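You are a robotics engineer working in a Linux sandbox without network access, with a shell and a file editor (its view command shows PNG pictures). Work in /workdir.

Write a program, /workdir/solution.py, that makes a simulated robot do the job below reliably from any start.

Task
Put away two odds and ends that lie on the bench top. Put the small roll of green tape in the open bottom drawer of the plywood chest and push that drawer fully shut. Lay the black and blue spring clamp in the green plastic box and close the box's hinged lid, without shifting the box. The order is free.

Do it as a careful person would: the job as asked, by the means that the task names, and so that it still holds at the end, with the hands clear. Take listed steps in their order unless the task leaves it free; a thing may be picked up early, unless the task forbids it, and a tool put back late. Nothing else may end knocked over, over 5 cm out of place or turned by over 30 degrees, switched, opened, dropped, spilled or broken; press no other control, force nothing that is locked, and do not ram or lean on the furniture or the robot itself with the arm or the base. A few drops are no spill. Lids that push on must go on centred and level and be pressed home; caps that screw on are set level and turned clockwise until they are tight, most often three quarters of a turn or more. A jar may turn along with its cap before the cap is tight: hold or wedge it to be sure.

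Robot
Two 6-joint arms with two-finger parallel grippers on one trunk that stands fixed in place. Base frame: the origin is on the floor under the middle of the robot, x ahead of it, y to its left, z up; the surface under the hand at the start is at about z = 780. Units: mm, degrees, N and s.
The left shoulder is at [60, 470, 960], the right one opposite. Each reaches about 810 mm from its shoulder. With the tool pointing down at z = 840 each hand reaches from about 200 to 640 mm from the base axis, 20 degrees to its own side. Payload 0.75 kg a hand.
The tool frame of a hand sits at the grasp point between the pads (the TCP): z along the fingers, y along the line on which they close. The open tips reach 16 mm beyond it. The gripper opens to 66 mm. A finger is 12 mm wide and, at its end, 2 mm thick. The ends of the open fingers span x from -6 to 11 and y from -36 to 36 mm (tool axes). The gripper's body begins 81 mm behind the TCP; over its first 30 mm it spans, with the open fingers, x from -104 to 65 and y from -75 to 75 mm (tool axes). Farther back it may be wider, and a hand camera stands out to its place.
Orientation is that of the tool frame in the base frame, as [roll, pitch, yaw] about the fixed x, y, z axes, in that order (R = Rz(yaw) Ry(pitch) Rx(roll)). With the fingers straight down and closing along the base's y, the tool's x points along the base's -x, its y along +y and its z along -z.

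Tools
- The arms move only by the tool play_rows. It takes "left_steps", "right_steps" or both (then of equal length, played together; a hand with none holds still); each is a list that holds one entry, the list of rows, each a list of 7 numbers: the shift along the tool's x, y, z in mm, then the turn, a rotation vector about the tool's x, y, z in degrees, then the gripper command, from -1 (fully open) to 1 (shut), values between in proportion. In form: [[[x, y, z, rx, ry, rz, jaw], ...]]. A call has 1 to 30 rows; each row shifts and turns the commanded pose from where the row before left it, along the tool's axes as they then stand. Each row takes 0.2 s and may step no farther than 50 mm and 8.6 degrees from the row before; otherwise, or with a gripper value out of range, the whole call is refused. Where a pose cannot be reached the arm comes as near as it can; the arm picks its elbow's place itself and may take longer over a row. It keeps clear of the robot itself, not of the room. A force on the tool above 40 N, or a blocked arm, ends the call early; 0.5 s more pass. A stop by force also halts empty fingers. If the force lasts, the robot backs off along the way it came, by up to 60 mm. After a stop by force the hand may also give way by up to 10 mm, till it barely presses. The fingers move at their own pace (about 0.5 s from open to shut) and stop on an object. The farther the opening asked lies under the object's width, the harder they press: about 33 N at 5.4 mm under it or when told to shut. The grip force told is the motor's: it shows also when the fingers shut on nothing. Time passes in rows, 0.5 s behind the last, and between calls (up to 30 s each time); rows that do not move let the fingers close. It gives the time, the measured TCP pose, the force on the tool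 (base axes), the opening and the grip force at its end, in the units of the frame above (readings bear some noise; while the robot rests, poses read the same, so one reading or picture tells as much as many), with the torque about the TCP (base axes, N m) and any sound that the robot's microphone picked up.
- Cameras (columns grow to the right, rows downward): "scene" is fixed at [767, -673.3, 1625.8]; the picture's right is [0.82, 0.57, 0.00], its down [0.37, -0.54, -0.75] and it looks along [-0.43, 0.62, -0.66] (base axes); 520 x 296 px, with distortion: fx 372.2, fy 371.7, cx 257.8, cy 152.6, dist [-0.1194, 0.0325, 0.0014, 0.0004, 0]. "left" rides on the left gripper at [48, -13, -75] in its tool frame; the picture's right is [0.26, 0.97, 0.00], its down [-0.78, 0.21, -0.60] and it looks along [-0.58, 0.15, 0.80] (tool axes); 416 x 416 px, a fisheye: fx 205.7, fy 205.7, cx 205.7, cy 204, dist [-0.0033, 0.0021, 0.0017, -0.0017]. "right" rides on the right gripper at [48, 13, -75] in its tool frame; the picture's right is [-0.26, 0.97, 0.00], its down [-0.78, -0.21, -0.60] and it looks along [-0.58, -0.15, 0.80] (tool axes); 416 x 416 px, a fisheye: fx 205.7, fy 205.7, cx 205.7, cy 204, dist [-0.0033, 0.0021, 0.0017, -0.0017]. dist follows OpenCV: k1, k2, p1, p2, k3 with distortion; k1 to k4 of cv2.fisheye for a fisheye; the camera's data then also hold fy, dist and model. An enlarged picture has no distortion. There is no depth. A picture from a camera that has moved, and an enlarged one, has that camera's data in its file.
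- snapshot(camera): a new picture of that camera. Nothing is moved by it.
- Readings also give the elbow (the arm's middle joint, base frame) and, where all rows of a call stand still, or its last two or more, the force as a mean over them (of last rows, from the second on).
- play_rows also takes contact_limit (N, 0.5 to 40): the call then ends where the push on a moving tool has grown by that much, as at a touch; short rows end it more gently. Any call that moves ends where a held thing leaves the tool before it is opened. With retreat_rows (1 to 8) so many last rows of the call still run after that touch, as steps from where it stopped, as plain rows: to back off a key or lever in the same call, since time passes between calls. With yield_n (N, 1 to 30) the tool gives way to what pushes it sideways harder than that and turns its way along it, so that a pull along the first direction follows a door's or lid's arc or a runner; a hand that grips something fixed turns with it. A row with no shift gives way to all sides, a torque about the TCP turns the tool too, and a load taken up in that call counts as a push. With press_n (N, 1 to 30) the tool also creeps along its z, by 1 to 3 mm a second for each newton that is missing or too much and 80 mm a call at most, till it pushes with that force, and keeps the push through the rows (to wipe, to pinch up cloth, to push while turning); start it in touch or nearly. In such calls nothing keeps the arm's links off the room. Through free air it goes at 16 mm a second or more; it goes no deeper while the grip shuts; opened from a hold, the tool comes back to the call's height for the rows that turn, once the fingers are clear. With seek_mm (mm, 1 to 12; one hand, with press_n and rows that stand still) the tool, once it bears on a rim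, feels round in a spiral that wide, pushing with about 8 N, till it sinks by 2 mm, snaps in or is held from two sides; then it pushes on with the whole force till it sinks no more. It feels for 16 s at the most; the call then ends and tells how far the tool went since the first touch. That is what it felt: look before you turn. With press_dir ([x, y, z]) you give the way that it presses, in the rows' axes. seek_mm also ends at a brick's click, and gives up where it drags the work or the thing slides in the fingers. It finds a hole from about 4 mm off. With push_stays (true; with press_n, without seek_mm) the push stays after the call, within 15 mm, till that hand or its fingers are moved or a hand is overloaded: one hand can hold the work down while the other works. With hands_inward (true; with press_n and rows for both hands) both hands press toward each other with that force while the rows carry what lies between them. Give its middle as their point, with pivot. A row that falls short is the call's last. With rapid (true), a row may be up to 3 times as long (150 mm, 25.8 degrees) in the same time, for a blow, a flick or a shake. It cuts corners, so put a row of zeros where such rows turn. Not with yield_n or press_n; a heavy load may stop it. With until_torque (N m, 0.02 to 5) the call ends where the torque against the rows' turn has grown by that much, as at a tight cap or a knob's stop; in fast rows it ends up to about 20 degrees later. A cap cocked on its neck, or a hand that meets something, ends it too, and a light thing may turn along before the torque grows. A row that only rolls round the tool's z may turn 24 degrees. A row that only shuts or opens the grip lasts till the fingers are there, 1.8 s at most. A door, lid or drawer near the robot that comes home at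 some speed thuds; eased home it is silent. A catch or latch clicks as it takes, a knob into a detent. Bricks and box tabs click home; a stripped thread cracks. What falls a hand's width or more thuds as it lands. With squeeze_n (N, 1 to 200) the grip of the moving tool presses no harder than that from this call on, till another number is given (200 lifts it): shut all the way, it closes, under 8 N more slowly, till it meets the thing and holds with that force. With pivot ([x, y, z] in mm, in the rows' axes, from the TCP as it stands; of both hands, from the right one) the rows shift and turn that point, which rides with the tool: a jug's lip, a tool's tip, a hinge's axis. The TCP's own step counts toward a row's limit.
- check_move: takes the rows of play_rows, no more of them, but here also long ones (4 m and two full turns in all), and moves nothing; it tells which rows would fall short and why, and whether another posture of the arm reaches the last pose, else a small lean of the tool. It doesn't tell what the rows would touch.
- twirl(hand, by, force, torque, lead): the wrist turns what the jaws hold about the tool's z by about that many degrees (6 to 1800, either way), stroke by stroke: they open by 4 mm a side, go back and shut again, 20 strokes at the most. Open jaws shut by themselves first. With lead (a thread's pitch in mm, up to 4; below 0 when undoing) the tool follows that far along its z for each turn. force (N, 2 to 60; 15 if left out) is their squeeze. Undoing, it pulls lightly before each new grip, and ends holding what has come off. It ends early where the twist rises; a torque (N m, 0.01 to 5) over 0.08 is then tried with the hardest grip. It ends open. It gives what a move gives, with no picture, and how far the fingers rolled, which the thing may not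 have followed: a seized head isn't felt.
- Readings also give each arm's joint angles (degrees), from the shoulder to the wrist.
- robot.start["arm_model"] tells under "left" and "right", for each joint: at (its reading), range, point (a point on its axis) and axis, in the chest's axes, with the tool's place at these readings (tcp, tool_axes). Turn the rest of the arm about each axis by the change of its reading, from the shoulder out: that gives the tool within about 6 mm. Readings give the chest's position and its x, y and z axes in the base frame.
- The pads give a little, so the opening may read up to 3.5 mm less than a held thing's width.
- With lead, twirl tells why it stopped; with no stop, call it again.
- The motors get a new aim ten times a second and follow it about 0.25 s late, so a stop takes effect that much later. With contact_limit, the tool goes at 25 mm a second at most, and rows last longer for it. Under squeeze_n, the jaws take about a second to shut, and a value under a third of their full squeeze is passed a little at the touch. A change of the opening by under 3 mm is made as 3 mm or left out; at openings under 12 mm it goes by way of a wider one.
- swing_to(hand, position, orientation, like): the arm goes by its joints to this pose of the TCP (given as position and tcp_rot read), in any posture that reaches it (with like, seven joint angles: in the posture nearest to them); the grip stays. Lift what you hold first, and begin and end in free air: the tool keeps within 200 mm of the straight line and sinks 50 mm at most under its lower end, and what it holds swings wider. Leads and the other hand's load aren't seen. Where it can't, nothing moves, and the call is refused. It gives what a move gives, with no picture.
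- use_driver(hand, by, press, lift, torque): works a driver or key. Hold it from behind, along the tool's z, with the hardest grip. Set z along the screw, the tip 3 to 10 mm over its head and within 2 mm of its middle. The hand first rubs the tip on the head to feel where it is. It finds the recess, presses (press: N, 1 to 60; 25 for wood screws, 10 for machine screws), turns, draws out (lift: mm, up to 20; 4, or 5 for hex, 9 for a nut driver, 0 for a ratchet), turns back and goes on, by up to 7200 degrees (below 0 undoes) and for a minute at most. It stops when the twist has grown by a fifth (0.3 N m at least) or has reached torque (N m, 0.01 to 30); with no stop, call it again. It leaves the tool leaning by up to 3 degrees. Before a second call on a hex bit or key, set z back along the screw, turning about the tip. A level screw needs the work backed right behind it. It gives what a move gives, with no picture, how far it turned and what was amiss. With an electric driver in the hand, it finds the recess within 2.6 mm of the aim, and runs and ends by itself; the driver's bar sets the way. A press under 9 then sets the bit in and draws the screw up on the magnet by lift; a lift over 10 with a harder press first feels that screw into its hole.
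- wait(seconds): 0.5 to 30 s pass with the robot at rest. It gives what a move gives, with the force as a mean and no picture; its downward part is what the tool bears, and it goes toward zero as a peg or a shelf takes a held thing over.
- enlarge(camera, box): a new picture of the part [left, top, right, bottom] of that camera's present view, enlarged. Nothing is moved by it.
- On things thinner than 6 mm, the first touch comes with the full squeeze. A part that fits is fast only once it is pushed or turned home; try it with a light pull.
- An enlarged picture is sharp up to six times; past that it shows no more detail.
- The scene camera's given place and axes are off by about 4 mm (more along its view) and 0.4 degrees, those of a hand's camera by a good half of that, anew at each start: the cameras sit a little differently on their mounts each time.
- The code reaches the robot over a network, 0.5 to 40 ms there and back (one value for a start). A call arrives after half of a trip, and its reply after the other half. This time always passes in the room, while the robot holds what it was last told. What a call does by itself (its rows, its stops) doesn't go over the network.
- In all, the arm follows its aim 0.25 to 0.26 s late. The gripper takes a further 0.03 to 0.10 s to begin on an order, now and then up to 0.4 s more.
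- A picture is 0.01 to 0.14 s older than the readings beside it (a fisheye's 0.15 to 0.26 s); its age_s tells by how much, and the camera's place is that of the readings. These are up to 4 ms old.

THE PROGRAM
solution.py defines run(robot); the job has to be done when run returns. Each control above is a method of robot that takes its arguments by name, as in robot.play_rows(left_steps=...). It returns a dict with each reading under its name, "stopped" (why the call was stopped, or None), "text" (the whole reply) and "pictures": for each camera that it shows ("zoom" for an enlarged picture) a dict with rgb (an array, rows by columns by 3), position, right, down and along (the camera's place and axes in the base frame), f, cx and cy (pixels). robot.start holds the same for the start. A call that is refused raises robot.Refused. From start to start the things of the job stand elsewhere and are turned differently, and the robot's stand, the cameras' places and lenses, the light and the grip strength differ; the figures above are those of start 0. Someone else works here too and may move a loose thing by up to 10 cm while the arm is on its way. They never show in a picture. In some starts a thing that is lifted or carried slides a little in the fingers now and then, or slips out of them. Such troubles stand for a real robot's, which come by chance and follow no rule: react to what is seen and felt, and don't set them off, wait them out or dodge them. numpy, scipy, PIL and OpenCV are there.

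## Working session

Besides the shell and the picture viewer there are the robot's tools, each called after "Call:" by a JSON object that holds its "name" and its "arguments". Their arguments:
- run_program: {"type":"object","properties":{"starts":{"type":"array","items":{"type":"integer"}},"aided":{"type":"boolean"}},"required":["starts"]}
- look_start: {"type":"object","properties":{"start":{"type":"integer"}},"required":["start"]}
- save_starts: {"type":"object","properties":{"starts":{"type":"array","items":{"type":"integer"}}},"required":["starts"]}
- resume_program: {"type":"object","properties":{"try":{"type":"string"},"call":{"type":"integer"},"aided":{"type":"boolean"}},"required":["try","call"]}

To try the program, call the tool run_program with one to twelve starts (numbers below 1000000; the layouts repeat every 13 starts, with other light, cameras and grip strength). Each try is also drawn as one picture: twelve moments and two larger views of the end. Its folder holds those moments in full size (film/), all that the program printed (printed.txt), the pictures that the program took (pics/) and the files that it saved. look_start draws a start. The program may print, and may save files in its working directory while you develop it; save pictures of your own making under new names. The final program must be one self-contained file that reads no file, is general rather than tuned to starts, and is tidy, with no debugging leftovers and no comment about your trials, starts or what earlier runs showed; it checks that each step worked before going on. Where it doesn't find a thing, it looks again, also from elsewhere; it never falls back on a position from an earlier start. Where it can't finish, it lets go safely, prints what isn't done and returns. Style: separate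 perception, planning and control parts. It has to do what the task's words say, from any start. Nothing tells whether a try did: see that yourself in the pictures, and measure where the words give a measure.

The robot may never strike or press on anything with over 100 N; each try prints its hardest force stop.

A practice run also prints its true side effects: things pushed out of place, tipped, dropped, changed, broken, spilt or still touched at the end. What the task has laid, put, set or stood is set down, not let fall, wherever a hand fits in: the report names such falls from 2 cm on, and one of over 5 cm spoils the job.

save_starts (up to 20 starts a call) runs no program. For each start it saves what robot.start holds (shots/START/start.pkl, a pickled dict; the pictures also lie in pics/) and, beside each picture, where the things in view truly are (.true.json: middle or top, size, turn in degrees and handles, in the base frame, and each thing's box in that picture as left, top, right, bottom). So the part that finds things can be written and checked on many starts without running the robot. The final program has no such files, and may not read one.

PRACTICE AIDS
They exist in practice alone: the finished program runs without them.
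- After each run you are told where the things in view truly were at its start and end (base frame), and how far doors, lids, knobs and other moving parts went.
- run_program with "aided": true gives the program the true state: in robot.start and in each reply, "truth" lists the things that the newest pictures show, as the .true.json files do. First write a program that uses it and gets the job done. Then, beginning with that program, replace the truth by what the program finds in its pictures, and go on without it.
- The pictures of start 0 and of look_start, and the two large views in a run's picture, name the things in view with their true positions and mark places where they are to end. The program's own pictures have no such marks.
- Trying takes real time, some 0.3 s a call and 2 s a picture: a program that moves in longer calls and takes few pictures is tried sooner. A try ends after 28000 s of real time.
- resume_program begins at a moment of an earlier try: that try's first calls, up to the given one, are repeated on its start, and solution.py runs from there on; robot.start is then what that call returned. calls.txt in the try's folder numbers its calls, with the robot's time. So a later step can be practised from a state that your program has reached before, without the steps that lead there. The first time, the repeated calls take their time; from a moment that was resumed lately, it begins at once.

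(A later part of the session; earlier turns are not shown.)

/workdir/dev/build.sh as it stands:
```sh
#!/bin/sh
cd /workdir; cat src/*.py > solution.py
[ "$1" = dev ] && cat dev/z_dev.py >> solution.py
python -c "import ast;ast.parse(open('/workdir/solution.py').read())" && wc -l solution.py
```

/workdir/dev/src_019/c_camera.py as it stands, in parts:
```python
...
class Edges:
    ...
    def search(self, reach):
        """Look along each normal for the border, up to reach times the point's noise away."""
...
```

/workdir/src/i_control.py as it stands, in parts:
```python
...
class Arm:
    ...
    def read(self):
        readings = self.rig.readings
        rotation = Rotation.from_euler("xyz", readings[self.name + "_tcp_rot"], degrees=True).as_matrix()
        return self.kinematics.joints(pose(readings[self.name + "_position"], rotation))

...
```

Call:
{"name": "run_program", "arguments": {"starts": [64,74,63,66,68,72,73,70], "aided": true}}

```text
start 64: the program ran to its end; ended at 263 s after 94 calls; force stops 0; side effects: none; picture: runs/023_start64/film.png
truly, at the start (base frame, mm): spare insulating tape middle [482.0, 270.0, 789.0], turned -60.0 degrees; odds and ends drawer middle [709.0, 200.0, 874.0], slid to 260.0 (shut 0.0, open 285.0); spring clamp middle [482.0, 112.0, 792.0], turned -72.0 degrees; green box top [367.0, -178.0, 784.0], turned 77.0 degrees; plastic box lid middle [258.0, -152.0, 890.0], turned to 105.0 degrees (shut 0.0, open 105.0); lid middle [585.0, -475.0, 990.0], turned -70.0 degrees; water bottle middle [585.0, -475.0, 886.0], turned -70.0 degrees
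truly, at the end (base frame, mm): odds and ends drawer middle [969.0, 200.0, 874.0], slid to -0.0 (shut 0.0, open 285.0); spring clamp middle [386.0, -184.0, 796.0], turned -104.0 degrees; green box top [367.0, -178.0, 784.0], turned 77.0 degrees; plastic box lid middle [370.0, -179.0, 847.0], turned to -0.0 degrees (shut 0.0, open 105.0); water bottle middle [585.0, -475.0, 886.0], turned -70.0 degrees
truly, parts that move: odds and ends drawer slides from 0 (shut) to 285 (open) mm: 260 at the start, -0 to 260 on the way, -0 at the end; plastic box lid turns from 0 (shut) to 105 (open) degrees: 105 at the start, -0 to 105 on the way, -0 at the end; drill drawer slides from 0 (shut) to 285 (open) mm: 0 at the start, 0 to 0 on the way, 0 at the end; hand tool drawer slides from 0 (shut) to 285 (open) mm: 0 at the start, 0 to 0 on the way, 0 at the end
['the clamp has been moved']

start 74: the program ran to its end; ended at 194 s after 75 calls; force stops 0; side effects: none; picture: runs/023_start74/film.png
truly, at the start (base frame, mm): spare insulating tape middle [450.0, 294.0, 789.0], turned 97.0 degrees; odds and ends drawer top [652.0, 100.0, 806.0], turned -90.0 degrees; odds and ends drawer middle [659.0, 100.0, 874.0], slid to 260.0 (shut 0.0, open 285.0); spring clamp middle [342.0, 304.0, 792.0], turned 90.0 degrees; green box top [375.0, -5.0, 784.0], turned 134.0 degrees; plastic box lid middle [294.0, -82.0, 890.0], turned to 105.0 degrees (shut 0.0, open 105.0); lid middle [535.0, -575.0, 990.0], turned -70.0 degrees; water bottle middle [535.0, -575.0, 886.0], turned -70.0 degrees; cut-off axle rod middle [505.0, -400.0, 786.0], turned -87.0 degrees; plastic box middle [375.0, -5.0, 801.0], turned 134.0 degrees
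truly, at the end (base frame, mm): odds and ends drawer middle [919.0, 100.0, 874.0], slid to -0.0 (shut 0.0, open 285.0); plastic box lid middle [376.0, -2.0, 847.0], turned to -0.0 degrees (shut 0.0, open 105.0); lid middle [535.0, -575.0, 990.0], turned -70.0 degrees; water bottle middle [535.0, -575.0, 886.0], turned -70.0 degrees; 5 mm twist drill bit middle [575.0, 430.0, 833.0], turned -145.0 degrees; cut-off axle rod middle [505.0, -400.0, 786.0], turned -87.0 degrees; drill stand middle [575.0, 400.0, 800.0], turned -90.0 degrees; cut-off bolt middle [549.0, -398.0, 785.0], turned -70.0 degrees
truly, parts that move: odds and ends drawer slides from 0 (shut) to 285 (open) mm: 260 at the start, -0 to 260 on the way, -0 at the end; plastic box lid turns from 0 (shut) to 105 (open) degrees: 105 at the start, -0 to 105 on the way, -0 at the end; drill drawer slides from 0 (shut) to 285 (open) mm: 0 at the start, 0 to 0 on the way, 0 at the end; caliper slider slides from 0 (shut) to 140 (open) mm: 0 at the start, 0 to 0 on the way, 0 at the end; hand tool drawer slides from 0 (shut) to 285 (open) mm: 0 at the start, 0 to 0 on the way, 0 at the end
['the left arm was stopped (stopped in row 6 (left hand): the ', "the tape isn't in the hand"]

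start 63: the program ran to its end; ended at 205 s after 67 calls; force stops 0; side effects: none; picture: runs/023_start63/film.png
truly, at the start (base frame, mm): spare insulating tape middle [329.0, 359.0, 789.0], turned -161.0 degrees; odds and ends drawer middle [659.0, 150.0, 874.0], slid to 260.0 (shut 0.0, open 285.0); spring clamp middle [315.0, 183.0, 792.0], turned 134.0 degrees; green box top [379.0, -132.0, 784.0], turned -28.0 degrees; plastic box lid middle [431.0, -33.0, 890.0], turned to 105.0 degrees (shut 0.0, open 105.0); lid middle [535.0, -525.0, 990.0], turned -70.0 degrees; water bottle middle [535.0, -525.0, 886.0], turned -70.0 degrees; cut-off axle rod middle [505.0, -350.0, 786.0], turned -87.0 degrees
truly, at the end (base frame, mm): odds and ends drawer middle [919.0, 150.0, 874.0], slid to -0.0 (shut 0.0, open 285.0); plastic box lid middle [378.0, -134.0, 847.0], turned to -0.0 degrees (shut 0.0, open 105.0); lid middle [535.0, -525.0, 990.0], turned -70.0 degrees; water bottle middle [535.0, -525.0, 886.0], turned -70.0 degrees; drill stand middle [575.0, 450.0, 800.0], turned -90.0 degrees; cut-off axle rod middle [505.0, -350.0, 786.0], turned -87.0 degrees
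truly, parts that move: odds and ends drawer slides from 0 (shut) to 285 (open) mm: 260 at the start, -0 to 260 on the way, -0 at the end; plastic box lid turns from 0 (shut) to 105 (open) degrees: 105 at the start, -0 to 105 on the way, -0 at the end; drill drawer slides from 0 (shut) to 285 (open) mm: 0 at the start, 0 to 0 on the way, 0 at the end; hand tool drawer slides from 0 (shut) to 285 (open) mm: 0 at the start, 0 to 0 on the way, 0 at the end; caliper slider slides from 0 (shut) to 140 (open) mm: 0 at the start, 0 to 0 on the way, 0 at the end

start 66: the program ran to its end; ended at 179 s after 69 calls; force stops 0; side effects: none; picture: runs/023_start66/film.png
truly, at the start (base frame, mm): spare insulating tape middle [314.0, 324.0, 789.0], turned 63.0 degrees; odds and ends drawer middle [659.0, 100.0, 874.0], slid to 260.0 (shut 0.0, open 285.0); spring clamp middle [286.0, 152.0, 792.0], turned 83.0 degrees; green box top [370.0, -125.0, 784.0], turned 68.0 degrees; plastic box lid middle [266.0, -83.0, 890.0], turned to 105.0 degrees (shut 0.0, open 105.0); lid middle [535.0, -575.0, 990.0], turned -70.0 degrees; water bottle middle [535.0, -575.0, 886.0], turned -70.0 degrees; cut-off axle rod middle [505.0, -400.0, 786.0], turned -87.0 degrees
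truly, at the end (base frame, mm): odds and ends drawer middle [919.0, 100.0, 874.0], slid to -0.0 (shut 0.0, open 285.0); spring clamp middle [355.0, -116.0, 796.0], turned 68.0 degrees; green box top [369.0, -125.0, 784.0], turned 68.0 degrees; plastic box lid middle [372.0, -126.0, 847.0], turned to -0.0 degrees (shut 0.0, open 105.0); water bottle middle [535.0, -575.0, 886.0], turned -70.0 degrees; cut-off axle rod middle [505.0, -400.0, 786.0], turned -87.0 degrees; cut-off bolt middle [549.0, -398.0, 785.0], turned -70.0 degrees; drill stand middle [575.0, 400.0, 800.0], turned -90.0 degrees
truly, parts that move: odds and ends drawer slides from 0 (shut) to 285 (open) mm: 260 at the start, -0 to 260 on the way, -0 at the end; plastic box lid turns from 0 (shut) to 105 (open) degrees: 105 at the start, 0 to 105 on the way, -0 at the end; drill drawer slides from 0 (shut) to 285 (open) mm: 0 at the start, 0 to 0 on the way, 0 at the end; hand tool drawer slides from 0 (shut) to 285 (open) mm: 0 at the start, 0 to 0 on the way, 0 at the end; caliper slider slides from 0 (shut) to 140 (open) mm: 0 at the start, 0 to 0 on the way, 0 at the end; left eye shield turns from 0 (shut) to 95 (open) degrees: -0 at the start, -0 to -0 on the way, -0 at the end; left tool rest slides from 0 (shut) to 14 (open) mm: 0 at the start, 0 to 0 on the way, 0 at the end
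['the tape has been moved']

start 68: the program ran to its end; ended at 273 s after 111 calls; force stops 0; side effects: none; picture: runs/023_start68/film.png
truly, at the start (base frame, mm): spare insulating tape middle [340.0, 180.0, 789.0], turned -90.0 degrees; odds and ends drawer top [652.0, -150.0, 806.0], turned -90.0 degrees; odds and ends drawer middle [659.0, -150.0, 874.0], slid to 260.0 (shut 0.0, open 285.0); spring clamp middle [453.0, 67.0, 792.0], turned -40.0 degrees; green box top [322.0, -224.0, 784.0], turned -118.0 degrees; plastic box lid middle [411.0, -271.0, 896.0], turned to 95.4 degrees (shut 0.0, open 105.0); plastic box middle [322.0, -224.0, 801.0], turned -118.0 degrees; work glove middle [381.0, 466.0, 782.0], its own corners (two of the hem, then the upper outer ends) [[278.0, 529.0, 781.0], [265.0, 413.0, 781.0], [493.0, 435.0, 782.0], [493.0, 508.0, 782.0]], the middle of its top edge [493.0, 453.0, 782.0], 100% lying open; vice jaw middle [235.0, 750.0, 850.0], slid to 0.0 (shut 0.0, open 80.0); spare sanding block middle [590.0, -229.0, 843.0], turned 2.0 degrees
truly, at the end (base frame, mm): odds and ends drawer middle [919.0, -150.0, 874.0], slid to -0.0 (shut 0.0, open 285.0); spring clamp middle [342.0, -232.0, 796.0], turned -118.0 degrees; green box top [322.0, -224.0, 784.0], turned -118.0 degrees; plastic box lid middle [320.0, -223.0, 847.0], turned to -0.0 degrees (shut 0.0, open 105.0); work glove middle [381.0, 466.0, 782.0], its own corners (two of the hem, then the upper outer ends) [[278.0, 529.0, 781.0], [265.0, 413.0, 781.0], [493.0, 435.0, 782.0], [493.0, 508.0, 782.0]], the middle of its top edge [493.0, 453.0, 782.0], 100% lying open; vice jaw middle [235.0, 750.0, 850.0], slid to 0.0 (shut 0.0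, open 80.0); plastic box middle [322.0, -224.0, 801.0], turned -118.0 degrees; used 6.5 mm twist drill bit middle [572.0, -450.0, 787.0], turned -88.0 degrees; cut-off axle rod middle [505.0, -650.0, 786.0], turned -87.0 degrees
truly, parts that move: odds and ends drawer slides from 0 (shut) to 285 (open) mm: 260 at the start, -0 to 260 on the way, -0 at the end; plastic box lid turns from 0 (shut) to 105 (open) degrees: 95.4 at the start, -0 to 105 on the way, -0 at the end; vice jaw slides from 0 (shut) to 80 (open) mm: 0 at the start, 0 to 0 on the way, 0 at the end; drill drawer slides from 0 (shut) to 285 (open) mm: -0 at the start, -0 to -0 on the way, -0 at the end; caliper slider slides from 0 (shut) to 140 (open) mm: 0 at the start, 0 to 0 on the way, 0 at the end; hand tool drawer slides from 0 (shut) to 285 (open) mm: 0 at the start, 0 to 0 on the way, 0 at the end; left tool rest slides from 0 (shut) to 14 (open) mm: 0 at the start, 0 to 0 on the way, 0 at the end; left eye shield turns from 0 (shut) to 95 (open) degrees: -0 at the start, -0 to -0 on the way, -0 at the end
['the tape has been moved', 'the clamp has slid in the fingers']

start 72: the program ran to its end; ended at 196 s after 74 calls; force stops 0; side effects: none; picture: runs/023_start72/film.png
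truly, at the start (base frame, mm): spare insulating tape middle [297.0, 166.0, 789.0], turned 138.0 degrees; odds and ends drawer top [652.0, 150.0, 806.0], turned -90.0 degrees; odds and ends drawer middle [659.0, 150.0, 874.0], slid to 260.0 (shut 0.0, open 285.0); spring clamp middle [373.0, 42.0, 792.0], turned -27.0 degrees; green box top [295.0, -172.0, 784.0], turned -77.0 degrees; plastic box lid middle [404.0, -147.0, 890.0], turned to 105.0 degrees (shut 0.0, open 105.0); plastic box middle [295.0, -172.0, 801.0], turned -77.0 degrees
truly, at the end (base frame, mm): odds and ends drawer middle [919.0, 150.0, 874.0], slid to -0.0 (shut 0.0, open 285.0); green box top [295.0, -172.0, 784.0], turned -77.0 degrees; plastic box lid middle [293.0, -173.0, 847.0], turned to -0.0 degrees (shut 0.0, open 105.0); lid middle [535.0, -525.0, 990.0], turned -70.0 degrees; water bottle middle [535.0, -525.0, 886.0], turned -70.0 degrees; cut-off axle rod middle [505.0, -350.0, 786.0], turned -87.0 degrees; drill stand middle [575.0, 450.0, 800.0], turned -90.0 degrees
truly, parts that move: odds and ends drawer slides from 0 (shut) to 285 (open) mm: 260 at the start, -0 to 260 on the way, -0 at the end; plastic box lid turns from 0 (shut) to 105 (open) degrees: 105 at the start, -0 to 105 on the way, -0 at the end; drill drawer slides from 0 (shut) to 285 (open) mm: 0 at the start, 0 to 0 on the way, 0 at the end; hand tool drawer slides from 0 (shut) to 285 (open) mm: 0 at the start, 0 to 0 on the way, 0 at the end; caliper slider slides from 0 (shut) to 140 (open) mm: 0 at the start, 0 to 0 on the way, 0 at the end; left eye shield turns from 0 (shut) to 95 (open) degrees: -0 at the start, -0 to -0 on the way, -0 at the end; left tool rest slides from 0 (shut) to 14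 (open) mm: 0 at the start, 0 to 0 on the way, 0 at the end; left tool rest knob turns from 0 (shut) to 90 (open) degrees: 0 at the start, 0 to 0 on the way, 0 at the end

start 73: the program ran to its end; ended at 175 s after 68 calls; force stops 0; side effects: none; picture: runs/023_start73/film.png
truly, at the start (base frame, mm): spare insulating tape middle [322.0, 95.0, 789.0], turned -87.0 degrees; odds and ends drawer middle [659.0, 100.0, 874.0], slid to 260.0 (shut 0.0, open 285.0); spring clamp middle [278.0, -84.0, 793.0], turned -67.0 degrees; green box top [360.0, -373.0, 784.0], turned -49.0 degrees; plastic box lid middle [444.0, -299.0, 890.0], turned to 105.0 degrees (shut 0.0, open 105.0); plastic box middle [360.0, -373.0, 801.0], turned -49.0 degrees
truly, at the end (base frame, mm): odds and ends drawer middle [919.0, 100.0, 874.0], slid to -0.0 (shut 0.0, open 285.0); plastic box lid middle [358.0, -375.0, 847.0], turned to -0.0 degrees (shut 0.0, open 105.0); lid middle [535.0, -575.0, 990.0], turned -70.0 degrees; water bottle middle [535.0, -575.0, 886.0], turned -70.0 degrees; plastic box middle [360.0, -373.0, 801.0], turned -49.0 degrees; cut-off axle rod middle [505.0, -400.0, 786.0], turned -87.0 degrees; cut-off bolt middle [549.0, -398.0, 785.0], turned -70.0 degrees
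truly, parts that move: odds and ends drawer slides from 0 (shut) to 285 (open) mm: 260 at the start, -0 to 260 on the way, -0 at the end; plastic box lid turns from 0 (shut) to 105 (open) degrees: 105 at the start, -0 to 105 on the way, -0 at the end; drill drawer slides from 0 (shut) to 285 (open) mm: 0 at the start, 0 to 0 on the way, 0 at the end; caliper slider slides from 0 (shut) to 140 (open) mm: 0 at the start, 0 to 0 on the way, 0 at the end; hand tool drawer slides from 0 (shut) to 285 (open) mm: 0 at the start, 0 to 0 on the way, 0 at the end; left eye shield turns from 0 (shut) to 95 (open) degrees: -0 at the start, -0 to -0 on the way, -0 at the end; left tool rest slides from 0 (shut) to 14 (open) mm: 0 at the start, 0 to 0 on the way, 0 at the end

start 70: the program ran to its end; ended at 178 s after 73 calls; force stops 0; side effects: none; picture: runs/023_start70/film.png
truly, at the start (base frame, mm): spare insulating tape middle [379.0, 235.0, 789.0], turned -111.0 degrees; odds and ends drawer middle [659.0, 200.0, 874.0], slid to 260.0 (shut 0.0, open 285.0); spring clamp middle [365.0, 84.0, 792.0], turned 78.0 degrees; green box top [313.0, -182.0, 784.0], turned -119.0 degrees; plastic box lid middle [411.0, -236.0, 890.0], turned to 105.0 degrees (shut 0.0, open 105.0); plastic box middle [313.0, -182.0, 801.0], turned -119.0 degrees; spare sanding block middle [590.0, 121.0, 843.0], turned 2.0 degrees
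truly, at the end (base frame, mm): odds and ends drawer middle [919.0, 200.0, 874.0], slid to -0.0 (shut 0.0, open 285.0); green box top [314.0, -181.0, 784.0], turned -119.0 degrees; plastic box lid middle [312.0, -180.0, 847.0], turned to -0.0 degrees (shut 0.0, open 105.0); lid middle [535.0, -475.0, 990.0], turned -70.0 degrees; water bottle middle [535.0, -475.0, 886.0], turned -70.0 degrees; drill stand middle [575.0, 500.0, 800.0], turned -90.0 degrees; cut-off axle rod middle [505.0, -300.0, 786.0], turned -87.0 degrees
truly, parts that move: odds and ends drawer slides from 0 (shut) to 285 (open) mm: 260 at the start, -0 to 260.1 on the way, -0 at the end; plastic box lid turns from 0 (shut) to 105 (open) degrees: 105 at the start, -0 to 105 on the way, -0 at the end; drill drawer slides from 0 (shut) to 285 (open) mm: 0 at the start, 0 to 0 on the way, 0 at the end; hand tool drawer slides from 0 (shut) to 285 (open) mm: 0 at the start, 0 to 0 on the way, 0 at the end; caliper slider slides from 0 (shut) to 140 (open) mm: 0 at the start, 0 to 0 on the way, 0 at the end
['the tape has been moved']
```

```bash
cd /workdir && for d in runs/023_start*; do echo $d; grep -h -B1 "TRUE" $d/log.txt | grep -v "^--" | cut -c1-160 | sed 's/(815.0, 0, \[806.0, 825.0\]), //'; done; python - <<'E'
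import pickle,glob,re,numpy as np
for pre in ('018','023'):
    M=[]
    for f in sorted(glob.glob(f'runs/{pre}_start*/log.txt')):
        L=open(f).read().split('\n')
        for i,l in enumerate(L):
            if re.search(r'opening (27|64|29|34|24)\.0',l) and ' to [' in L[i+1] and 'RECOVER' not in ''.join(L[i-3:i]):
                m=re.search(r'miss \[([^\]]*)\]',L[i+1]); M.append([float(x) for x in m.group(1).split()])
    M=np.array(M); print(pre,len(M),M.mean(0).round(1),M.std(0).round(1),np.abs(M).max(0))
E
grep -B8 -A10 "SETBACK the left arm" runs/023_start74/log.txt | cut -c1-180
```

```text
runs/023_start63
[18 52s]   l to [619. 158. 831.] miss [ 0.6 -1.3 -0.4] F [ 6. -4.  5.] w13.6 d565 T
[18 52s]   TRUE release tape [(829.0, 12, [812.0, 845.0]), (792.0, 2, [779.0, 806.0])] est low 800 tilt 11 floor 803 F [ 6.5 -3.9  5.1]
[48 156s]   l to [ 332. -118.  802.] miss [-0.2 -0.4 -1.9] F [-8. 22.  4.] w53.4 d579 T
[48 156s]   TRUE release clamp [(802.0, 6, [782.0, 821.0])] est low 778 tilt 7 floor 780 F [-8.4 22.3  3.7]
runs/023_start64
[19 52s]   l to [684. 211. 841.] miss [-0.1  1.4 -1.3] F [10. -6.  6.] w13.6 d572 T
[19 52s]   TRUE release tape [(825.0, 19, [804.0, 846.0]), (792.0, 2, [779.0, 806.0])] est low 803 tilt 19 floor 805 F [10.1 -5.5  6.5]
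[54 180s]   l to [354.  26. 799.] miss [-1.4  2.6 -3.1] F [-6.  6.  4.] w53.6 d499 T
[54 180s]   TRUE release clamp [(794.0, 2, [780.0, 809.0])] est low 775 tilt 2 floor 779 F [-5.7  6.   4.5]
[71 220s]   r to [ 357. -211.  803.] miss [ 0.2  0.4 -0.2] F [ 4.  2. 10.] w52.6 d411 T
[71 220s]   TRUE release clamp [(795.0, 5, [781.0, 810.0])] est low 778 tilt 5 floor 784 F [4.4 1.7 9.9]
runs/023_start66
[21 58s]   l to [633. 104. 838.] miss [-0.6 -0.  -2.5] F [ 5. -4.  6.] w13.3 d575 T
[21 58s]   TRUE release tape [(835.0, 24, [814.0, 856.0]), (792.0, 2, [779.0, 806.0])] est low 801 tilt 22 floor 804 F [ 4.7 -3.9  5.8]
[46 133s]   l to [387. -88. 803.] miss [-1.3  1.  -2.9] F [-18.  23.   5.] w53.6 d580 T
[46 133s]   TRUE release clamp [(798.0, 2, [784.0, 811.0])] est low 780 tilt 4 floor 781 F [-17.8  23.    5. ]
runs/023_start68
[17 49s]   l to [304. -10. 798.] miss [ 0.6  0.4 -6. ] F [-10.  18.   9.] w12.9 d540 T
[17 49s]   TRUE release tape [(789.0, 0, [780.0, 799.0]), (792.0, 2, [779.0, 806.0])] est low 781 tilt 1 floor 781 F [-9.9 18.   8.9]
[39 104s]   r to [ 626. -134.  829.] miss [-0.1  0.2 -1.1] F [-3. -2.  5.] w13.3 d572 T
[39 104s]   TRUE release tape [(825.0, 18, [806.0, 844.0]), (792.0, 2, [779.0, 806.0])] est low 803 tilt 17 floor 808 F [-3.  -2.   4.8]
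[68 189s]   l to [380. -47. 801.] miss [-0.5 -0.1 -4.3] F [-5. 12.  7.] w54.0 d525 T
[68 189s]   TRUE release clamp [(792.0, 2, [779.0, 805.0])] est low 780 tilt 1 floor 782 F [-4.8 12.   7.3]
[89 234s]   r to [ 303. -252.  811.] miss [-0.5 -0.1 -0.5] F [1. 2. 7.] w53.3 d315 T
[89 234s]   TRUE release clamp [(802.0, 5, [785.0, 819.0])] est low 783 tilt 5 floor 787 F [1.  2.4 7.2]
runs/023_start70
[23 60s]   l to [629. 218. 832.] miss [-1.8 -0.2 -2.8] F [-12.   5.   4.] w12.9 d561 T
[23 60s]   TRUE release tape [(822.0, 13, [805.0, 839.0]), (792.0, 2, [779.0, 806.0])] est low 805 tilt 12 floor 807 F [-12.2   5.    4.3]
[48 134s]   r to [ 296. -205.  806.] miss [ 0.2  0.2 -1.8] F [-4. -5.  6.] w53.6 d437 T
[48 134s]   TRUE release clamp [(798.0, 2, [784.0, 811.0])] est low 781 tilt 5 floor 784 F [-3.9 -5.   5.8]
runs/023_start72
[17 44s]   l to [634. 153. 836.] miss [-0.1  0.4 -2.3] F [-8.  3.  5.] w13.1 d570 T
[17 44s]   TRUE release tape [(824.0, 18, [802.0, 846.0]), (792.0, 2, [779.0, 806.0])] est low 804 tilt 17 floor 806 F [-8.   3.3  4.9]
[46 137s]   r to [ 295. -149.  809.] miss [ 0.8 -0.   0.5] F [ 0. -0.  7.] w54.1 d321 T
[46 137s]   TRUE release clamp [(796.0, 7, [782.0, 811.0])] est low 778 tilt 9 floor 785 F [ 0.1 -0.2  7. ]
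runs/023_start73
[20 56s]   l to [629. 103. 838.] miss [-1.1 -0.2 -0.6] F [ 4. -3.  6.] w13.3 d575 T
[20 56s]   TRUE release tape [(829.0, 19, [805.0, 852.0]), (793.0, 3, [777.0, 809.0])] est low 802 tilt 18 floor 806 F [ 3.5 -3.1  5.6]
[47 129s]   r to [ 341. -352.  805.] miss [-1.6  0.5 -0.8] F [-2. -3.  4.] w53.4 d305 T
[47 129s]   TRUE release clamp [(796.0, 2, [783.0, 810.0])] est low 781 tilt 4 floor 785 F [-2.5 -2.7  4.4]
runs/023_start74
[28 69s]   l to [632.  99. 837.] miss [-0.4 -0.7 -2.6] F [ 2. -2.  7.] w13.7 d574 T
[28 69s]   TRUE release tape [(828.0, 27, [800.0, 856.0]), (792.0, 2, [779.0, 806.0])] est low 797 tilt 25 floor 805 F [ 2.2 -2.   7.3]
[53 134s]   l to [351.  13. 802.] miss [-0.3  0.8 -1. ] F [-1.  3.  5.] w53.3 d540 T
[53 134s]   TRUE release clamp [(800.0, 4, [783.0, 818.0])] est low 774 tilt 5 floor 781 F [-1.4  3.3  4.7]
018 28 [-0.1  0.4  3.8] [0.9 1.2 2.9] [ 1.8  3.4 11.9]
023 19 [-0.4  0.6  3.8] [1.  0.8 2. ] [2.8 2.  8.5]
[2 5s]  route vias 1 lack 0
[3 15s]   l to [450. 269. 858.] miss [-0.   1.  -1.1] F [ 2. -2.  7.] w35.9 d392 
[4 15s]  obs v4 left {'ch': 0.0, 'ta': 0.87, 'cl': 0.65}  ch(754,95,779,-0d,j261.0) bo(373,-10,779,133d,j104.1) ta(450,291,779) cl(364,311,779,90d)
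[5 17s]   l to [451. 268. 829.] miss [-0.8 -0.3  0.3] F [ 2. -3.  6.] w35.9 d391 
[6 17s]  obs v5 left {'ta': 0.85, 'cl': 0.79}  ch(754,95,779,-0d,j261.0) bo(373,-10,779,133d,j104.1) ta(450,290,779) cl(364,311,779,90d)
[7 19s]   l to [451. 268. 803.] miss [-1.1 -0.9 -1. ] F [ 3. -1.  6.] w35.9 d388 
[8 20s]   opening 0.0 -> 14.1
[9 22s]   !! stopped in row 6 (left hand): the held thing left the tool; the commanded pose is now the measured one []
[9 22s] SETBACK the left arm was stopped (stopped in row 6 (left hand): the held thing left the tool; the commanded 
[9 22s]   l to [451. 268. 858.] miss [ 2.2 -1.1  7.2] F [-4.  4. -2.] w0.0 d394 
[9 22s] RECOVER
[9 22s] SETBACK the tape isn't in the hand
[10 23s]   opening 27.0 -> 27.0
[10 23s] WITHDRAW left
[10 23s] WITHDRAW right
[10 23s] LOCATE tape
[10 23s]  plan viewpoint left margin 47 merit 29 at [472. 313. 984.] tilt 19  
[10 23s]  plan viewpoint right margin 44 merit 22 at [333. 163. 910.] tilt 45  
[10 23s]  route vias 1 lack 0
```

```bash
cd /workdir && sh dev/build.sh && rm -rf dev/src_024 && cp -r src dev/src_024 && cp solution.py dev/solution_024.py && md5sum solution.py && grep -n "truth\|open(\|pickle\|import" solution.py; awk 'length>130' solution.py | wc -l
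```

```text
2048 solution.py
815934e010e2453b36a8bf7d1a552882  solution.py
6:import collections
7:import copy
8:import itertools
9:import re
11:import cv2
12:import numpy as np
13:from scipy.spatial import ConvexHull
14:from scipy.spatial.transform import Rotation
0
```

Call:
{"name": "run_program", "arguments": {"starts": [75,76,77,78,79,80,81,82,83,84,85,86], "aided": false}}

```text
start 75: the program ran to its end; ended at 178 s after 68 calls; force stops 0; side effects: none; picture: runs/024_start75/film.png
truly, at the start (base frame, mm): spare insulating tape middle [288.0, 370.0, 789.0], turned 167.0 degrees; odds and ends drawer middle [659.0, 150.0, 874.0], slid to 260.0 (shut 0.0, open 285.0); spring clamp middle [427.0, 259.0, 792.0], turned -69.0 degrees; green box top [410.0, -7.0, 784.0], turned 97.0 degrees; plastic box lid middle [299.0, -20.0, 890.0], turned to 105.0 degrees (shut 0.0, open 105.0); lid middle [535.0, -525.0, 990.0], turned -70.0 degrees; water bottle middle [535.0, -525.0, 886.0], turned -70.0 degrees; cut-off axle rod middle [505.0, -350.0, 786.0], turned -87.0 degrees
truly, at the end (base frame, mm): odds and ends drawer middle [919.0, 150.0, 874.0], slid to -0.0 (shut 0.0, open 285.0); plastic box lid middle [410.0, -4.0, 847.0], turned to -0.0 degrees (shut 0.0, open 105.0); lid middle [535.0, -525.0, 990.0], turned -70.0 degrees; water bottle middle [535.0, -525.0, 886.0], turned -70.0 degrees; drill stand middle [575.0, 450.0, 800.0], turned -90.0 degrees; cut-off axle rod middle [505.0, -350.0, 786.0], turned -87.0 degrees
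truly, parts that move: odds and ends drawer slides from 0 (shut) to 285 (open) mm: 260 at the start, -0 to 260 on the way, -0 at the end; plastic box lid turns from 0 (shut) to 105 (open) degrees: 105 at the start, -0 to 105 on the way, -0 at the end; drill drawer slides from 0 (shut) to 285 (open) mm: 0 at the start, 0 to 0 on the way, 0 at the end; hand tool drawer slides from 0 (shut) to 285 (open) mm: 0 at the start, 0 to 0 on the way, 0 at the end; caliper slider slides from 0 (shut) to 140 (open) mm: 0 at the start, 0 to 0 on the way, 0 at the end

start 76: the program ran to its end; ended at 193 s after 72 calls; force stops 0; side effects: none; picture: runs/024_start76/film.png
truly, at the start (base frame, mm): spare insulating tape middle [329.0, 359.0, 789.0], turned -161.0 degrees; odds and ends drawer top [652.0, 150.0, 806.0], turned -90.0 degrees; odds and ends drawer middle [659.0, 150.0, 874.0], slid to 260.0 (shut 0.0, open 285.0); spring clamp middle [315.0, 183.0, 792.0], turned 134.0 degrees; green box top [379.0, -132.0, 784.0], turned -28.0 degrees; plastic box lid middle [431.0, -33.0, 890.0], turned to 105.0 degrees (shut 0.0, open 105.0); plastic box middle [379.0, -132.0, 801.0], turned -28.0 degrees
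truly, at the end (base frame, mm): odds and ends drawer middle [919.0, 150.0, 874.0], slid to -0.0 (shut 0.0, open 285.0); plastic box lid middle [377.0, -135.0, 847.0], turned to -0.0 degrees (shut 0.0, open 105.0); lid middle [535.0, -525.0, 990.0], turned -70.0 degrees; water bottle middle [535.0, -525.0, 886.0], turned -70.0 degrees; cut-off axle rod middle [505.0, -350.0, 786.0], turned -87.0 degrees; drill stand middle [575.0, 450.0, 800.0], turned -90.0 degrees
truly, parts that move: odds and ends drawer slides from 0 (shut) to 285 (open) mm: 260 at the start, -0 to 260 on the way, -0 at the end; plastic box lid turns from 0 (shut) to 105 (open) degrees: 105 at the start, -0 to 105 on the way, -0 at the end; drill drawer slides from 0 (shut) to 285 (open) mm: 0 at the start, 0 to 0 on the way, 0 at the end; caliper slider slides from 0 (shut) to 140 (open) mm: 0 at the start, 0 to 0 on the way, 0 at the end; hand tool drawer slides from 0 (shut) to 285 (open) mm: 0 at the start, 0 to 0 on the way, 0 at the end

start 77: the program ran to its end; ended at 236 s after 90 calls; force stops 0; side effects: none; picture: runs/024_start77/film.png
truly, at the start (base frame, mm): spare insulating tape middle [482.0, 270.0, 789.0], turned -60.0 degrees; odds and ends drawer middle [709.0, 200.0, 874.0], slid to 260.0 (shut 0.0, open 285.0); spring clamp middle [482.0, 112.0, 792.0], turned -72.0 degrees; green box top [367.0, -178.0, 784.0], turned 76.0 degrees; plastic box lid middle [258.0, -152.0, 890.0], turned to 105.0 degrees (shut 0.0, open 105.0); plastic box middle [367.0, -178.0, 801.0], turned 76.0 degrees
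truly, at the end (base frame, mm): odds and ends drawer middle [969.0, 200.0, 874.0], slid to -0.0 (shut 0.0, open 285.0); spring clamp middle [386.0, -184.0, 796.0], turned -103.0 degrees; plastic box lid middle [369.0, -179.0, 847.0], turned to -0.0 degrees (shut 0.0, open 105.0); lid middle [585.0, -475.0, 990.0], turned -70.0 degrees; water bottle middle [585.0, -475.0, 886.0], turned -70.0 degrees
truly, parts that move: odds and ends drawer slides from 0 (shut) to 285 (open) mm: 260 at the start, -0 to 260 on the way, -0 at the end; plastic box lid turns from 0 (shut) to 105 (open) degrees: 105 at the start, 0 to 105 on the way, -0 at the end; drill drawer slides from 0 (shut) to 285 (open) mm: 0 at the start, 0 to 0 on the way, 0 at the end; caliper slider slides from 0 (shut) to 140 (open) mm: 0 at the start, 0 to 0 on the way, 0 at the end; hand tool drawer slides from 0 (shut) to 285 (open) mm: 0 at the start, 0 to 0 on the way, 0 at the end

start 78: the program ran to its end; ended at 167 s after 67 calls; force stops 0; side effects: none; picture: runs/024_start78/film.png
truly, at the start (base frame, mm): spare insulating tape middle [330.0, 228.0, 789.0], turned -68.0 degrees; odds and ends drawer top [652.0, 100.0, 806.0], turned -90.0 degrees; odds and ends drawer middle [659.0, 100.0, 874.0], slid to 260.0 (shut 0.0, open 285.0); spring clamp middle [354.0, 88.0, 792.0], turned -168.0 degrees; green box top [382.0, -88.0, 784.0], turned -119.0 degrees; plastic box lid middle [479.0, -143.0, 890.0], turned to 105.0 degrees (shut 0.0, open 105.0); plastic box middle [382.0, -88.0, 801.0], turned -119.0 degrees
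truly, at the end (base frame, mm): odds and ends drawer middle [919.0, 100.0, 874.0], slid to -0.0 (shut 0.0, open 285.0); spring clamp middle [402.0, -100.0, 796.0], turned -120.0 degrees; plastic box lid middle [380.0, -87.0, 847.0], turned to -0.0 degrees (shut 0.0, open 105.0); lid middle [535.0, -575.0, 990.0], turned -70.0 degrees; water bottle middle [535.0, -575.0, 886.0], turned -70.0 degrees; cut-off axle rod middle [505.0, -400.0, 786.0], turned -87.0 degrees; cut-off bolt middle [549.0, -398.0, 785.0], turned -70.0 degrees
truly, parts that move: odds and ends drawer slides from 0 (shut) to 285 (open) mm: 260 at the start, -0 to 260 on the way, -0 at the end; plastic box lid turns from 0 (shut) to 105 (open) degrees: 105 at the start, -0 to 105 on the way, -0 at the end; drill drawer slides from 0 (shut) to 285 (open) mm: 0 at the start, 0 to 0 on the way, 0 at the end; caliper slider slides from 0 (shut) to 140 (open) mm: 0 at the start, 0 to 0 on the way, 0 at the end; hand tool drawer slides from 0 (shut) to 285 (open) mm: 0 at the start, 0 to 0 on the way, 0 at the end; left eye shield turns from 0 (shut) to 95 (open) degrees: -0 at the start, -0 to -0 on the way, -0 at the end; left tool rest slides from 0 (shut) to 14 (open) mm: 0 at the start, 0 to 0 on the way, 0 at the end

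start 79: the program ran to its end; ended at 204 s after 67 calls; force stops 0; side effects: none; picture: runs/024_start79/film.png
truly, at the start (base frame, mm): spare insulating tape middle [314.0, 324.0, 789.0], turned 63.0 degrees; odds and ends drawer middle [659.0, 100.0, 874.0], slid to 260.0 (shut 0.0, open 285.0); spring clamp middle [286.0, 152.0, 792.0], turned 83.0 degrees; green box top [370.0, -125.0, 784.0], turned 68.0 degrees; plastic box lid middle [266.0, -83.0, 890.0], turned to 105.0 degrees (shut 0.0, open 105.0); lid middle [535.0, -575.0, 990.0], turned -70.0 degrees; water bottle middle [535.0, -575.0, 886.0], turned -70.0 degrees; cut-off axle rod middle [505.0, -400.0, 786.0], turned -87.0 degrees
truly, at the end (base frame, mm): odds and ends drawer middle [919.0, 100.0, 874.0], slid to -0.0 (shut 0.0, open 285.0); spring clamp middle [353.0, -119.0, 796.0], turned 67.0 degrees; green box top [369.0, -126.0, 784.0], turned 68.0 degrees; plastic box lid middle [371.0, -127.0, 847.0], turned to -0.0 degrees (shut 0.0, open 105.0); water bottle middle [535.0, -575.0, 886.0], turned -70.0 degrees; 5 mm twist drill bit middle [575.0, 430.0, 833.0], turned -145.0 degrees; cut-off axle rod middle [505.0, -400.0, 786.0], turned -87.0 degrees; drill stand middle [575.0, 400.0, 800.0], turned -90.0 degrees; cut-off bolt middle [549.0, -398.0, 785.0], turned -70.0 degrees; flat steel bar middle [535.0, 600.0, 782.0], turned -85.0 degrees
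truly, parts that move: odds and ends drawer slides from 0 (shut) to 285 (open) mm: 260 at the start, -0 to 260 on the way, -0 at the end; plastic box lid turns from 0 (shut) to 105 (open) degrees: 105 at the start, -0 to 105 on the way, -0 at the end; drill drawer slides from 0 (shut) to 285 (open) mm: 0 at the start, 0 to 0 on the way, 0 at the end; hand tool drawer slides from 0 (shut) to 285 (open) mm: 0 at the start, 0 to 0 on the way, 0 at the end; caliper slider slides from 0 (shut) to 140 (open) mm: 0 at the start, 0 to 0 on the way, 0 at the end; left eye shield turns from 0 (shut) to 95 (open) degrees: -0 at the start, -0 to -0 on the way, -0 at the end; left tool rest slides from 0 (shut) to 14 (open) mm: 0 at the start, 0 to 0 on the way, 0 at the end

start 80: the program ran to its end; ended at 180 s after 68 calls; force stops 1, the hardest at 47 N; side effects: none; picture: runs/024_start80/film.png
truly, at the start (base frame, mm): spare insulating tape middle [372.0, 418.0, 789.0], turned -25.0 degrees; odds and ends drawer middle [709.0, 200.0, 874.0], slid to 260.0 (shut 0.0, open 285.0); spring clamp middle [383.0, 277.0, 792.0], turned -147.0 degrees; green box top [386.0, 74.0, 784.0], turned -149.0 degrees; plastic box lid middle [444.0, -22.0, 890.0], turned to 105.0 degrees (shut 0.0, open 105.0); lid middle [585.0, -475.0, 990.0], turned -70.0 degrees; water bottle middle [585.0, -475.0, 886.0], turned -70.0 degrees; plastic box middle [386.0, 74.0, 801.0], turned -149.0 degrees
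truly, at the end (base frame, mm): odds and ends drawer middle [969.0, 200.0, 874.0], slid to -0.0 (shut 0.0, open 285.0); green box top [386.0, 73.0, 784.0], turned -149.0 degrees; plastic box lid middle [385.0, 76.0, 847.0], turned to -0.0 degrees (shut 0.0, open 105.0); lid middle [585.0, -475.0, 990.0], turned -70.0 degrees; water bottle middle [585.0, -475.0, 886.0], turned -70.0 degrees; 5 mm twist drill bit middle [625.0, 530.0, 833.0], turned -145.0 degrees
truly, parts that move: odds and ends drawer slides from 0 (shut) to 285 (open) mm: 260 at the start, -0 to 260 on the way, -0 at the end; plastic box lid turns from 0 (shut) to 105 (open) degrees: 105 at the start, 0 to 105 on the way, -0 at the end; drill drawer slides from 0 (shut) to 285 (open) mm: -0 at the start, -0 to -0 on the way, -0 at the end; hand tool drawer slides from 0 (shut) to 285 (open) mm: 0 at the start, 0 to 0 on the way, 0 at the end; caliper slider slides from 0 (shut) to 140 (open) mm: 0 at the start, 0 to 0 on the way, 0 at the end; left eye shield turns from 0 (shut) to 95 (open) degrees: -0 at the start, -0 to -0 on the way, -0 at the end; left tool rest slides from 0 (shut) to 14 (open) mm: 0 at the start, 0 to 0 on the way, 0 at the end

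start 81: the program ran to its end; ended at 277 s after 107 calls; force stops 0; side effects: none; picture: runs/024_start81/film.png
truly, at the start (base frame, mm): spare insulating tape middle [340.0, 180.0, 789.0], turned -90.0 degrees; odds and ends drawer middle [659.0, -150.0, 874.0], slid to 260.0 (shut 0.0, open 285.0); spring clamp middle [453.0, 67.0, 792.0], turned -40.0 degrees; green box top [322.0, -224.0, 784.0], turned -118.0 degrees; plastic box lid middle [411.0, -271.0, 896.0], turned to 95.4 degrees (shut 0.0, open 105.0); plastic box middle [322.0, -224.0, 801.0], turned -118.0 degrees; work glove middle [381.0, 466.0, 782.0], its own corners (two of the hem, then the upper outer ends) [[278.0, 529.0, 781.0], [265.0, 413.0, 781.0], [493.0, 435.0, 782.0], [493.0, 508.0, 782.0]], the middle of its top edge [493.0, 453.0, 782.0], 100% lying open; vice jaw middle [235.0, 750.0, 850.0], slid to 0.0 (shut 0.0, open 80.0); spare sanding block middle [590.0, -229.0, 843.0], turned 2.0 degrees
truly, at the end (base frame, mm): odds and ends drawer middle [919.0, -150.0, 874.0], slid to -0.0 (shut 0.0, open 285.0); spring clamp middle [344.0, -229.0, 796.0], turned -115.0 degrees; green box top [323.0, -223.0, 784.0], turned -118.0 degrees; plastic box lid middle [320.0, -222.0, 847.0], turned to -0.0 degrees (shut 0.0, open 105.0); work glove middle [381.0, 466.0, 782.0], its own corners (two of the hem, then the upper outer ends) [[278.0, 529.0, 781.0], [265.0, 413.0, 781.0], [493.0, 435.0, 782.0], [493.0, 508.0, 782.0]], the middle of its top edge [493.0, 453.0, 782.0], 100% lying open; vice jaw middle [235.0, 750.0, 850.0], slid to 0.0 (shut 0.0, open 80.0); plastic box middle [323.0, -223.0, 801.0], turned -118.0 degrees; used 6.5 mm twist drill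 bit middle [572.0, -450.0, 787.0], turned -88.0 degrees; lid middle [535.0, -825.0, 990.0], turned -70.0 degrees
truly, parts that move: odds and ends drawer slides from 0 (shut) to 285 (open) mm: 260 at the start, -0 to 260 on the way, -0 at the end; plastic box lid turns from 0 (shut) to 105 (open) degrees: 95.4 at the start, -0 to 105 on the way, -0 at the end; vice jaw slides from 0 (shut) to 80 (open) mm: 0 at the start, 0 to 0 on the way, 0 at the end; drill drawer slides from 0 (shut) to 285 (open) mm: -0 at the start, -0 to -0 on the way, -0 at the end; hand tool drawer slides from 0 (shut) to 285 (open) mm: 0 at the start, 0 to 0 on the way, 0 at the end; caliper slider slides from 0 (shut) to 140 (open) mm: 0 at the start, 0 to 0 on the way, 0 at the end; parts scale tare button slides from 0 (shut) to 2 (open) mm: -0 at the start, -0 to -0 on the way, -0 at the end; left eye shield turns from 0 (shut) to 95 (open) degrees: -0 at the start, -0 to -0 on the way, -0 at the end

start 82: the program ran to its end; ended at 178 s after 74 calls; force stops 0; side effects: none; picture: runs/024_start82/film.png
truly, at the start (base frame, mm): spare insulating tape middle [299.0, 347.0, 789.0], turned -110.0 degrees; odds and ends drawer middle [659.0, 150.0, 874.0], slid to 260.0 (shut 0.0, open 285.0); spring clamp middle [398.0, 206.0, 792.0], turned 76.0 degrees; green box top [373.0, -91.0, 784.0], turned 153.0 degrees; plastic box lid middle [323.0, -191.0, 890.0], turned to 105.0 degrees (shut 0.0, open 105.0); lid middle [535.0, -525.0, 990.0], turned -70.0 degrees; water bottle middle [535.0, -525.0, 886.0], turned -70.0 degrees; cut-off axle rod middle [505.0, -350.0, 786.0], turned -87.0 degrees
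truly, at the end (base frame, mm): odds and ends drawer middle [919.0, 150.0, 874.0], slid to -0.0 (shut 0.0, open 285.0); spring clamp middle [364.0, -115.0, 796.0], turned 153.0 degrees; green box top [373.0, -93.0, 784.0], turned 153.0 degrees; plastic box lid middle [374.0, -91.0, 847.0], turned to -0.0 degrees (shut 0.0, open 105.0); lid middle [535.0, -525.0, 990.0], turned -70.0 degrees; water bottle middle [535.0, -525.0, 886.0], turned -70.0 degrees; cut-off axle rod middle [505.0, -350.0, 786.0], turned -87.0 degrees; drill stand middle [575.0, 450.0, 800.0], turned -90.0 degrees
truly, parts that move: odds and ends drawer slides from 0 (shut) to 285 (open) mm: 260 at the start, -0 to 260 on the way, -0 at the end; plastic box lid turns from 0 (shut) to 105 (open) degrees: 105 at the start, -0 to 105 on the way, -0 at the end; drill drawer slides from 0 (shut) to 285 (open) mm: -0 at the start, -0 to -0 on the way, -0 at the end; hand tool drawer slides from 0 (shut) to 285 (open) mm: 0 at the start, 0 to 0 on the way, 0 at the end; caliper slider slides from 0 (shut) to 140 (open) mm: 0 at the start, 0 to 0 on the way, 0 at the end; left eye shield turns from 0 (shut) to 95 (open) degrees: -0 at the start, -0 to -0 on the way, -0 at the end

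start 83: the program ran to its end; ended at 170 s after 69 calls; force stops 0; side effects: none; picture: runs/024_start83/film.png
truly, at the start (base frame, mm): spare insulating tape middle [379.0, 235.0, 789.0], turned -111.0 degrees; odds and ends drawer top [652.0, 200.0, 806.0], turned -90.0 degrees; odds and ends drawer middle [659.0, 200.0, 874.0], slid to 260.0 (shut 0.0, open 285.0); spring clamp middle [365.0, 84.0, 792.0], turned 78.0 degrees; green box top [313.0, -182.0, 784.0], turned -119.0 degrees; plastic box lid middle [411.0, -236.0, 890.0], turned to 105.0 degrees (shut 0.0, open 105.0); plastic box middle [313.0, -182.0, 801.0], turned -119.0 degrees
truly, at the end (base frame, mm): odds and ends drawer middle [919.0, 200.0, 874.0], slid to -0.0 (shut 0.0, open 285.0); green box top [313.0, -182.0, 784.0], turned -119.0 degrees; plastic box lid middle [311.0, -181.0, 847.0], turned to -0.0 degrees (shut 0.0, open 105.0); lid middle [535.0, -475.0, 990.0], turned -70.0 degrees; water bottle middle [535.0, -475.0, 886.0], turned -70.0 degrees; cut-off axle rod middle [505.0, -300.0, 786.0], turned -87.0 degrees
truly, parts that move: odds and ends drawer slides from 0 (shut) to 285 (open) mm: 260 at the start, -0 to 260 on the way, -0 at the end; plastic box lid turns from 0 (shut) to 105 (open) degrees: 105 at the start, -0 to 105 on the way, -0 at the end; drill drawer slides from 0 (shut) to 285 (open) mm: -0 at the start, -0 to -0 on the way, -0 at the end; hand tool drawer slides from 0 (shut) to 285 (open) mm: 0 at the start, 0 to 0 on the way, 0 at the end; caliper slider slides from 0 (shut) to 140 (open) mm: 0 at the start, 0 to 0 on the way, 0 at the end

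start 84: the program ran to its end; ended at 218 s after 79 calls; force stops 0; side effects: none; picture: runs/024_start84/film.png
truly, at the start (base frame, mm): spare insulating tape middle [390.0, 301.0, 789.0], turned 155.0 degrees; odds and ends drawer middle [659.0, 100.0, 874.0], slid to 260.0 (shut 0.0, open 285.0); spring clamp middle [336.0, 145.0, 792.0], turned 26.0 degrees; green box top [374.0, -87.0, 784.0], turned -153.0 degrees; plastic box lid middle [424.0, -187.0, 890.0], turned to 105.0 degrees (shut 0.0, open 105.0); plastic box middle [374.0, -87.0, 801.0], turned -153.0 degrees
truly, at the end (base frame, mm): odds and ends drawer middle [919.0, 100.0, 874.0], slid to -0.0 (shut 0.0, open 285.0); spring clamp middle [379.0, -101.0, 796.0], turned -155.0 degrees; green box top [374.0, -88.0, 784.0], turned -153.0 degrees; plastic box lid middle [372.0, -86.0, 847.0], turned to -0.0 degrees (shut 0.0, open 105.0); lid middle [535.0, -575.0, 990.0], turned -70.0 degrees; water bottle middle [535.0, -575.0, 886.0], turned -70.0 degrees; 5 mm twist drill bit middle [575.0, 430.0, 833.0], turned -145.0 degrees; cut-off axle rod middle [505.0, -400.0, 786.0], turned -87.0 degrees; cut-off bolt middle [549.0, -398.0, 785.0], turned -70.0 degrees; drill stand middle [575.0, 400.0, 800.0], turned -90.0 degrees
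truly, parts that move: odds and ends drawer slides from 0 (shut) to 285 (open) mm: 260 at the start, -0 to 260 on the way, -0 at the end; plastic box lid turns from 0 (shut) to 105 (open) degrees: 105 at the start, -0 to 105 on the way, -0 at the end; drill drawer slides from 0 (shut) to 285 (open) mm: -0 at the start, -0 to -0 on the way, -0 at the end; hand tool drawer slides from 0 (shut) to 285 (open) mm: 0 at the start, 0 to 0 on the way, 0 at the end; caliper slider slides from 0 (shut) to 140 (open) mm: 0 at the start, 0 to 0 on the way, 0 at the end; left eye shield turns from 0 (shut) to 95 (open) degrees: -0 at the start, -0 to -0 on the way, -0 at the end; left tool rest slides from 0 (shut) to 14 (open) mm: 0 at the start, 0 to 0 on the way, 0 at the end; left tool rest knob turns from 0 (shut) to 90 (open) degrees: 0 at the start, 0 to 0 on the way, 0 at the end

start 85: the program ran to its end; ended at 185 s after 69 calls; force stops 0; side effects: none; picture: runs/024_start85/film.png
truly, at the start (base frame, mm): spare insulating tape middle [297.0, 166.0, 789.0], turned 138.0 degrees; odds and ends drawer middle [659.0, 150.0, 874.0], slid to 260.0 (shut 0.0, open 285.0); spring clamp middle [373.0, 42.0, 792.0], turned -27.0 degrees; green box top [295.0, -172.0, 784.0], turned -77.0 degrees; plastic box lid middle [404.0, -147.0, 890.0], turned to 105.0 degrees (shut 0.0, open 105.0); plastic box middle [295.0, -172.0, 801.0], turned -77.0 degrees
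truly, at the end (base frame, mm): odds and ends drawer middle [919.0, 150.0, 874.0], slid to -0.0 (shut 0.0, open 285.0); green box top [295.0, -172.0, 784.0], turned -77.0 degrees; plastic box lid middle [292.0, -173.0, 847.0], turned to -0.0 degrees (shut 0.0, open 105.0); lid middle [535.0, -525.0, 990.0], turned -70.0 degrees; water bottle middle [535.0, -525.0, 886.0], turned -70.0 degrees; cut-off axle rod middle [505.0, -350.0, 786.0], turned -87.0 degrees; drill stand middle [575.0, 450.0, 800.0], turned -90.0 degrees
truly, parts that move: odds and ends drawer slides from 0 (shut) to 285 (open) mm: 260 at the start, -0 to 260 on the way, -0 at the end; plastic box lid turns from 0 (shut) to 105 (open) degrees: 105 at the start, -0 to 105 on the way, -0 at the end; drill drawer slides from 0 (shut) to 285 (open) mm: 0 at the start, 0 to 0 on the way, 0 at the end; hand tool drawer slides from 0 (shut) to 285 (open) mm: 0 at the start, 0 to 0 on the way, 0 at the end; caliper slider slides from 0 (shut) to 140 (open) mm: 0 at the start, 0 to 0 on the way, 0 at the end; left eye shield turns from 0 (shut) to 95 (open) degrees: -0 at the start, -0 to -0 on the way, -0 at the end

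start 86: the program ran to its end; ended at 180 s after 68 calls; force stops 1, the hardest at 40 N; side effects: none; picture: runs/024_start86/film.png
truly, at the start (base frame, mm): spare insulating tape middle [322.0, 95.0, 789.0], turned -87.0 degrees; odds and ends drawer top [652.0, 100.0, 806.0], turned -90.0 degrees; odds and ends drawer middle [659.0, 100.0, 874.0], slid to 260.0 (shut 0.0, open 285.0); spring clamp middle [278.0, -84.0, 793.0], turned -67.0 degrees; green box top [360.0, -373.0, 784.0], turned -49.0 degrees; plastic box lid middle [444.0, -299.0, 890.0], turned to 105.0 degrees (shut 0.0, open 105.0); plastic box middle [360.0, -373.0, 801.0], turned -49.0 degrees; lid middle [535.0, -575.0, 990.0], turned -70.0 degrees; 5 mm twist drill bit middle [575.0, 430.0, 833.0], turned -145.0 degrees; 4 mm twist drill bit middle [575.0, 460.0, 827.0], turned 90.0 degrees
truly, at the end (base frame, mm): odds and ends drawer middle [919.0, 100.0, 874.0], slid to -0.0 (shut 0.0, open 285.0); plastic box lid middle [358.0, -374.0, 847.0], turned to -0.0 degrees (shut 0.0, open 105.0); lid middle [535.0, -575.0, 990.0], turned -70.0 degrees; water bottle middle [535.0, -575.0, 886.0], turned -70.0 degrees; plastic box middle [360.0, -372.0, 802.0], turned -49.0 degrees; cut-off axle rod middle [505.0, -400.0, 786.0], turned -87.0 degrees; cut-off bolt middle [549.0, -398.0, 785.0], turned -70.0 degrees
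truly, parts that move: odds and ends drawer slides from 0 (shut) to 285 (open) mm: 260 at the start, -0 to 260 on the way, -0 at the end; plastic box lid turns from 0 (shut) to 105 (open) degrees: 105 at the start, -0 to 105 on the way, -0 at the end; left eye shield turns from 0 (shut) to 95 (open) degrees: -0 at the start, -0 to -0 on the way, -0 at the end; drill drawer slides from 0 (shut) to 285 (open) mm: 0 at the start, 0 to 0 on the way, 0 at the end; hand tool drawer slides from 0 (shut) to 285 (open) mm: 0 at the start, 0 to 0 on the way, 0 at the end; caliper slider slides from 0 (shut) to 140 (open) mm: 0 at the start, 0 to 0 on the way, 0 at the end; left tool rest slides from 0 (shut) to 14 (open) mm: 0 at the start, 0 to 0 on the way, 0 at the end
```

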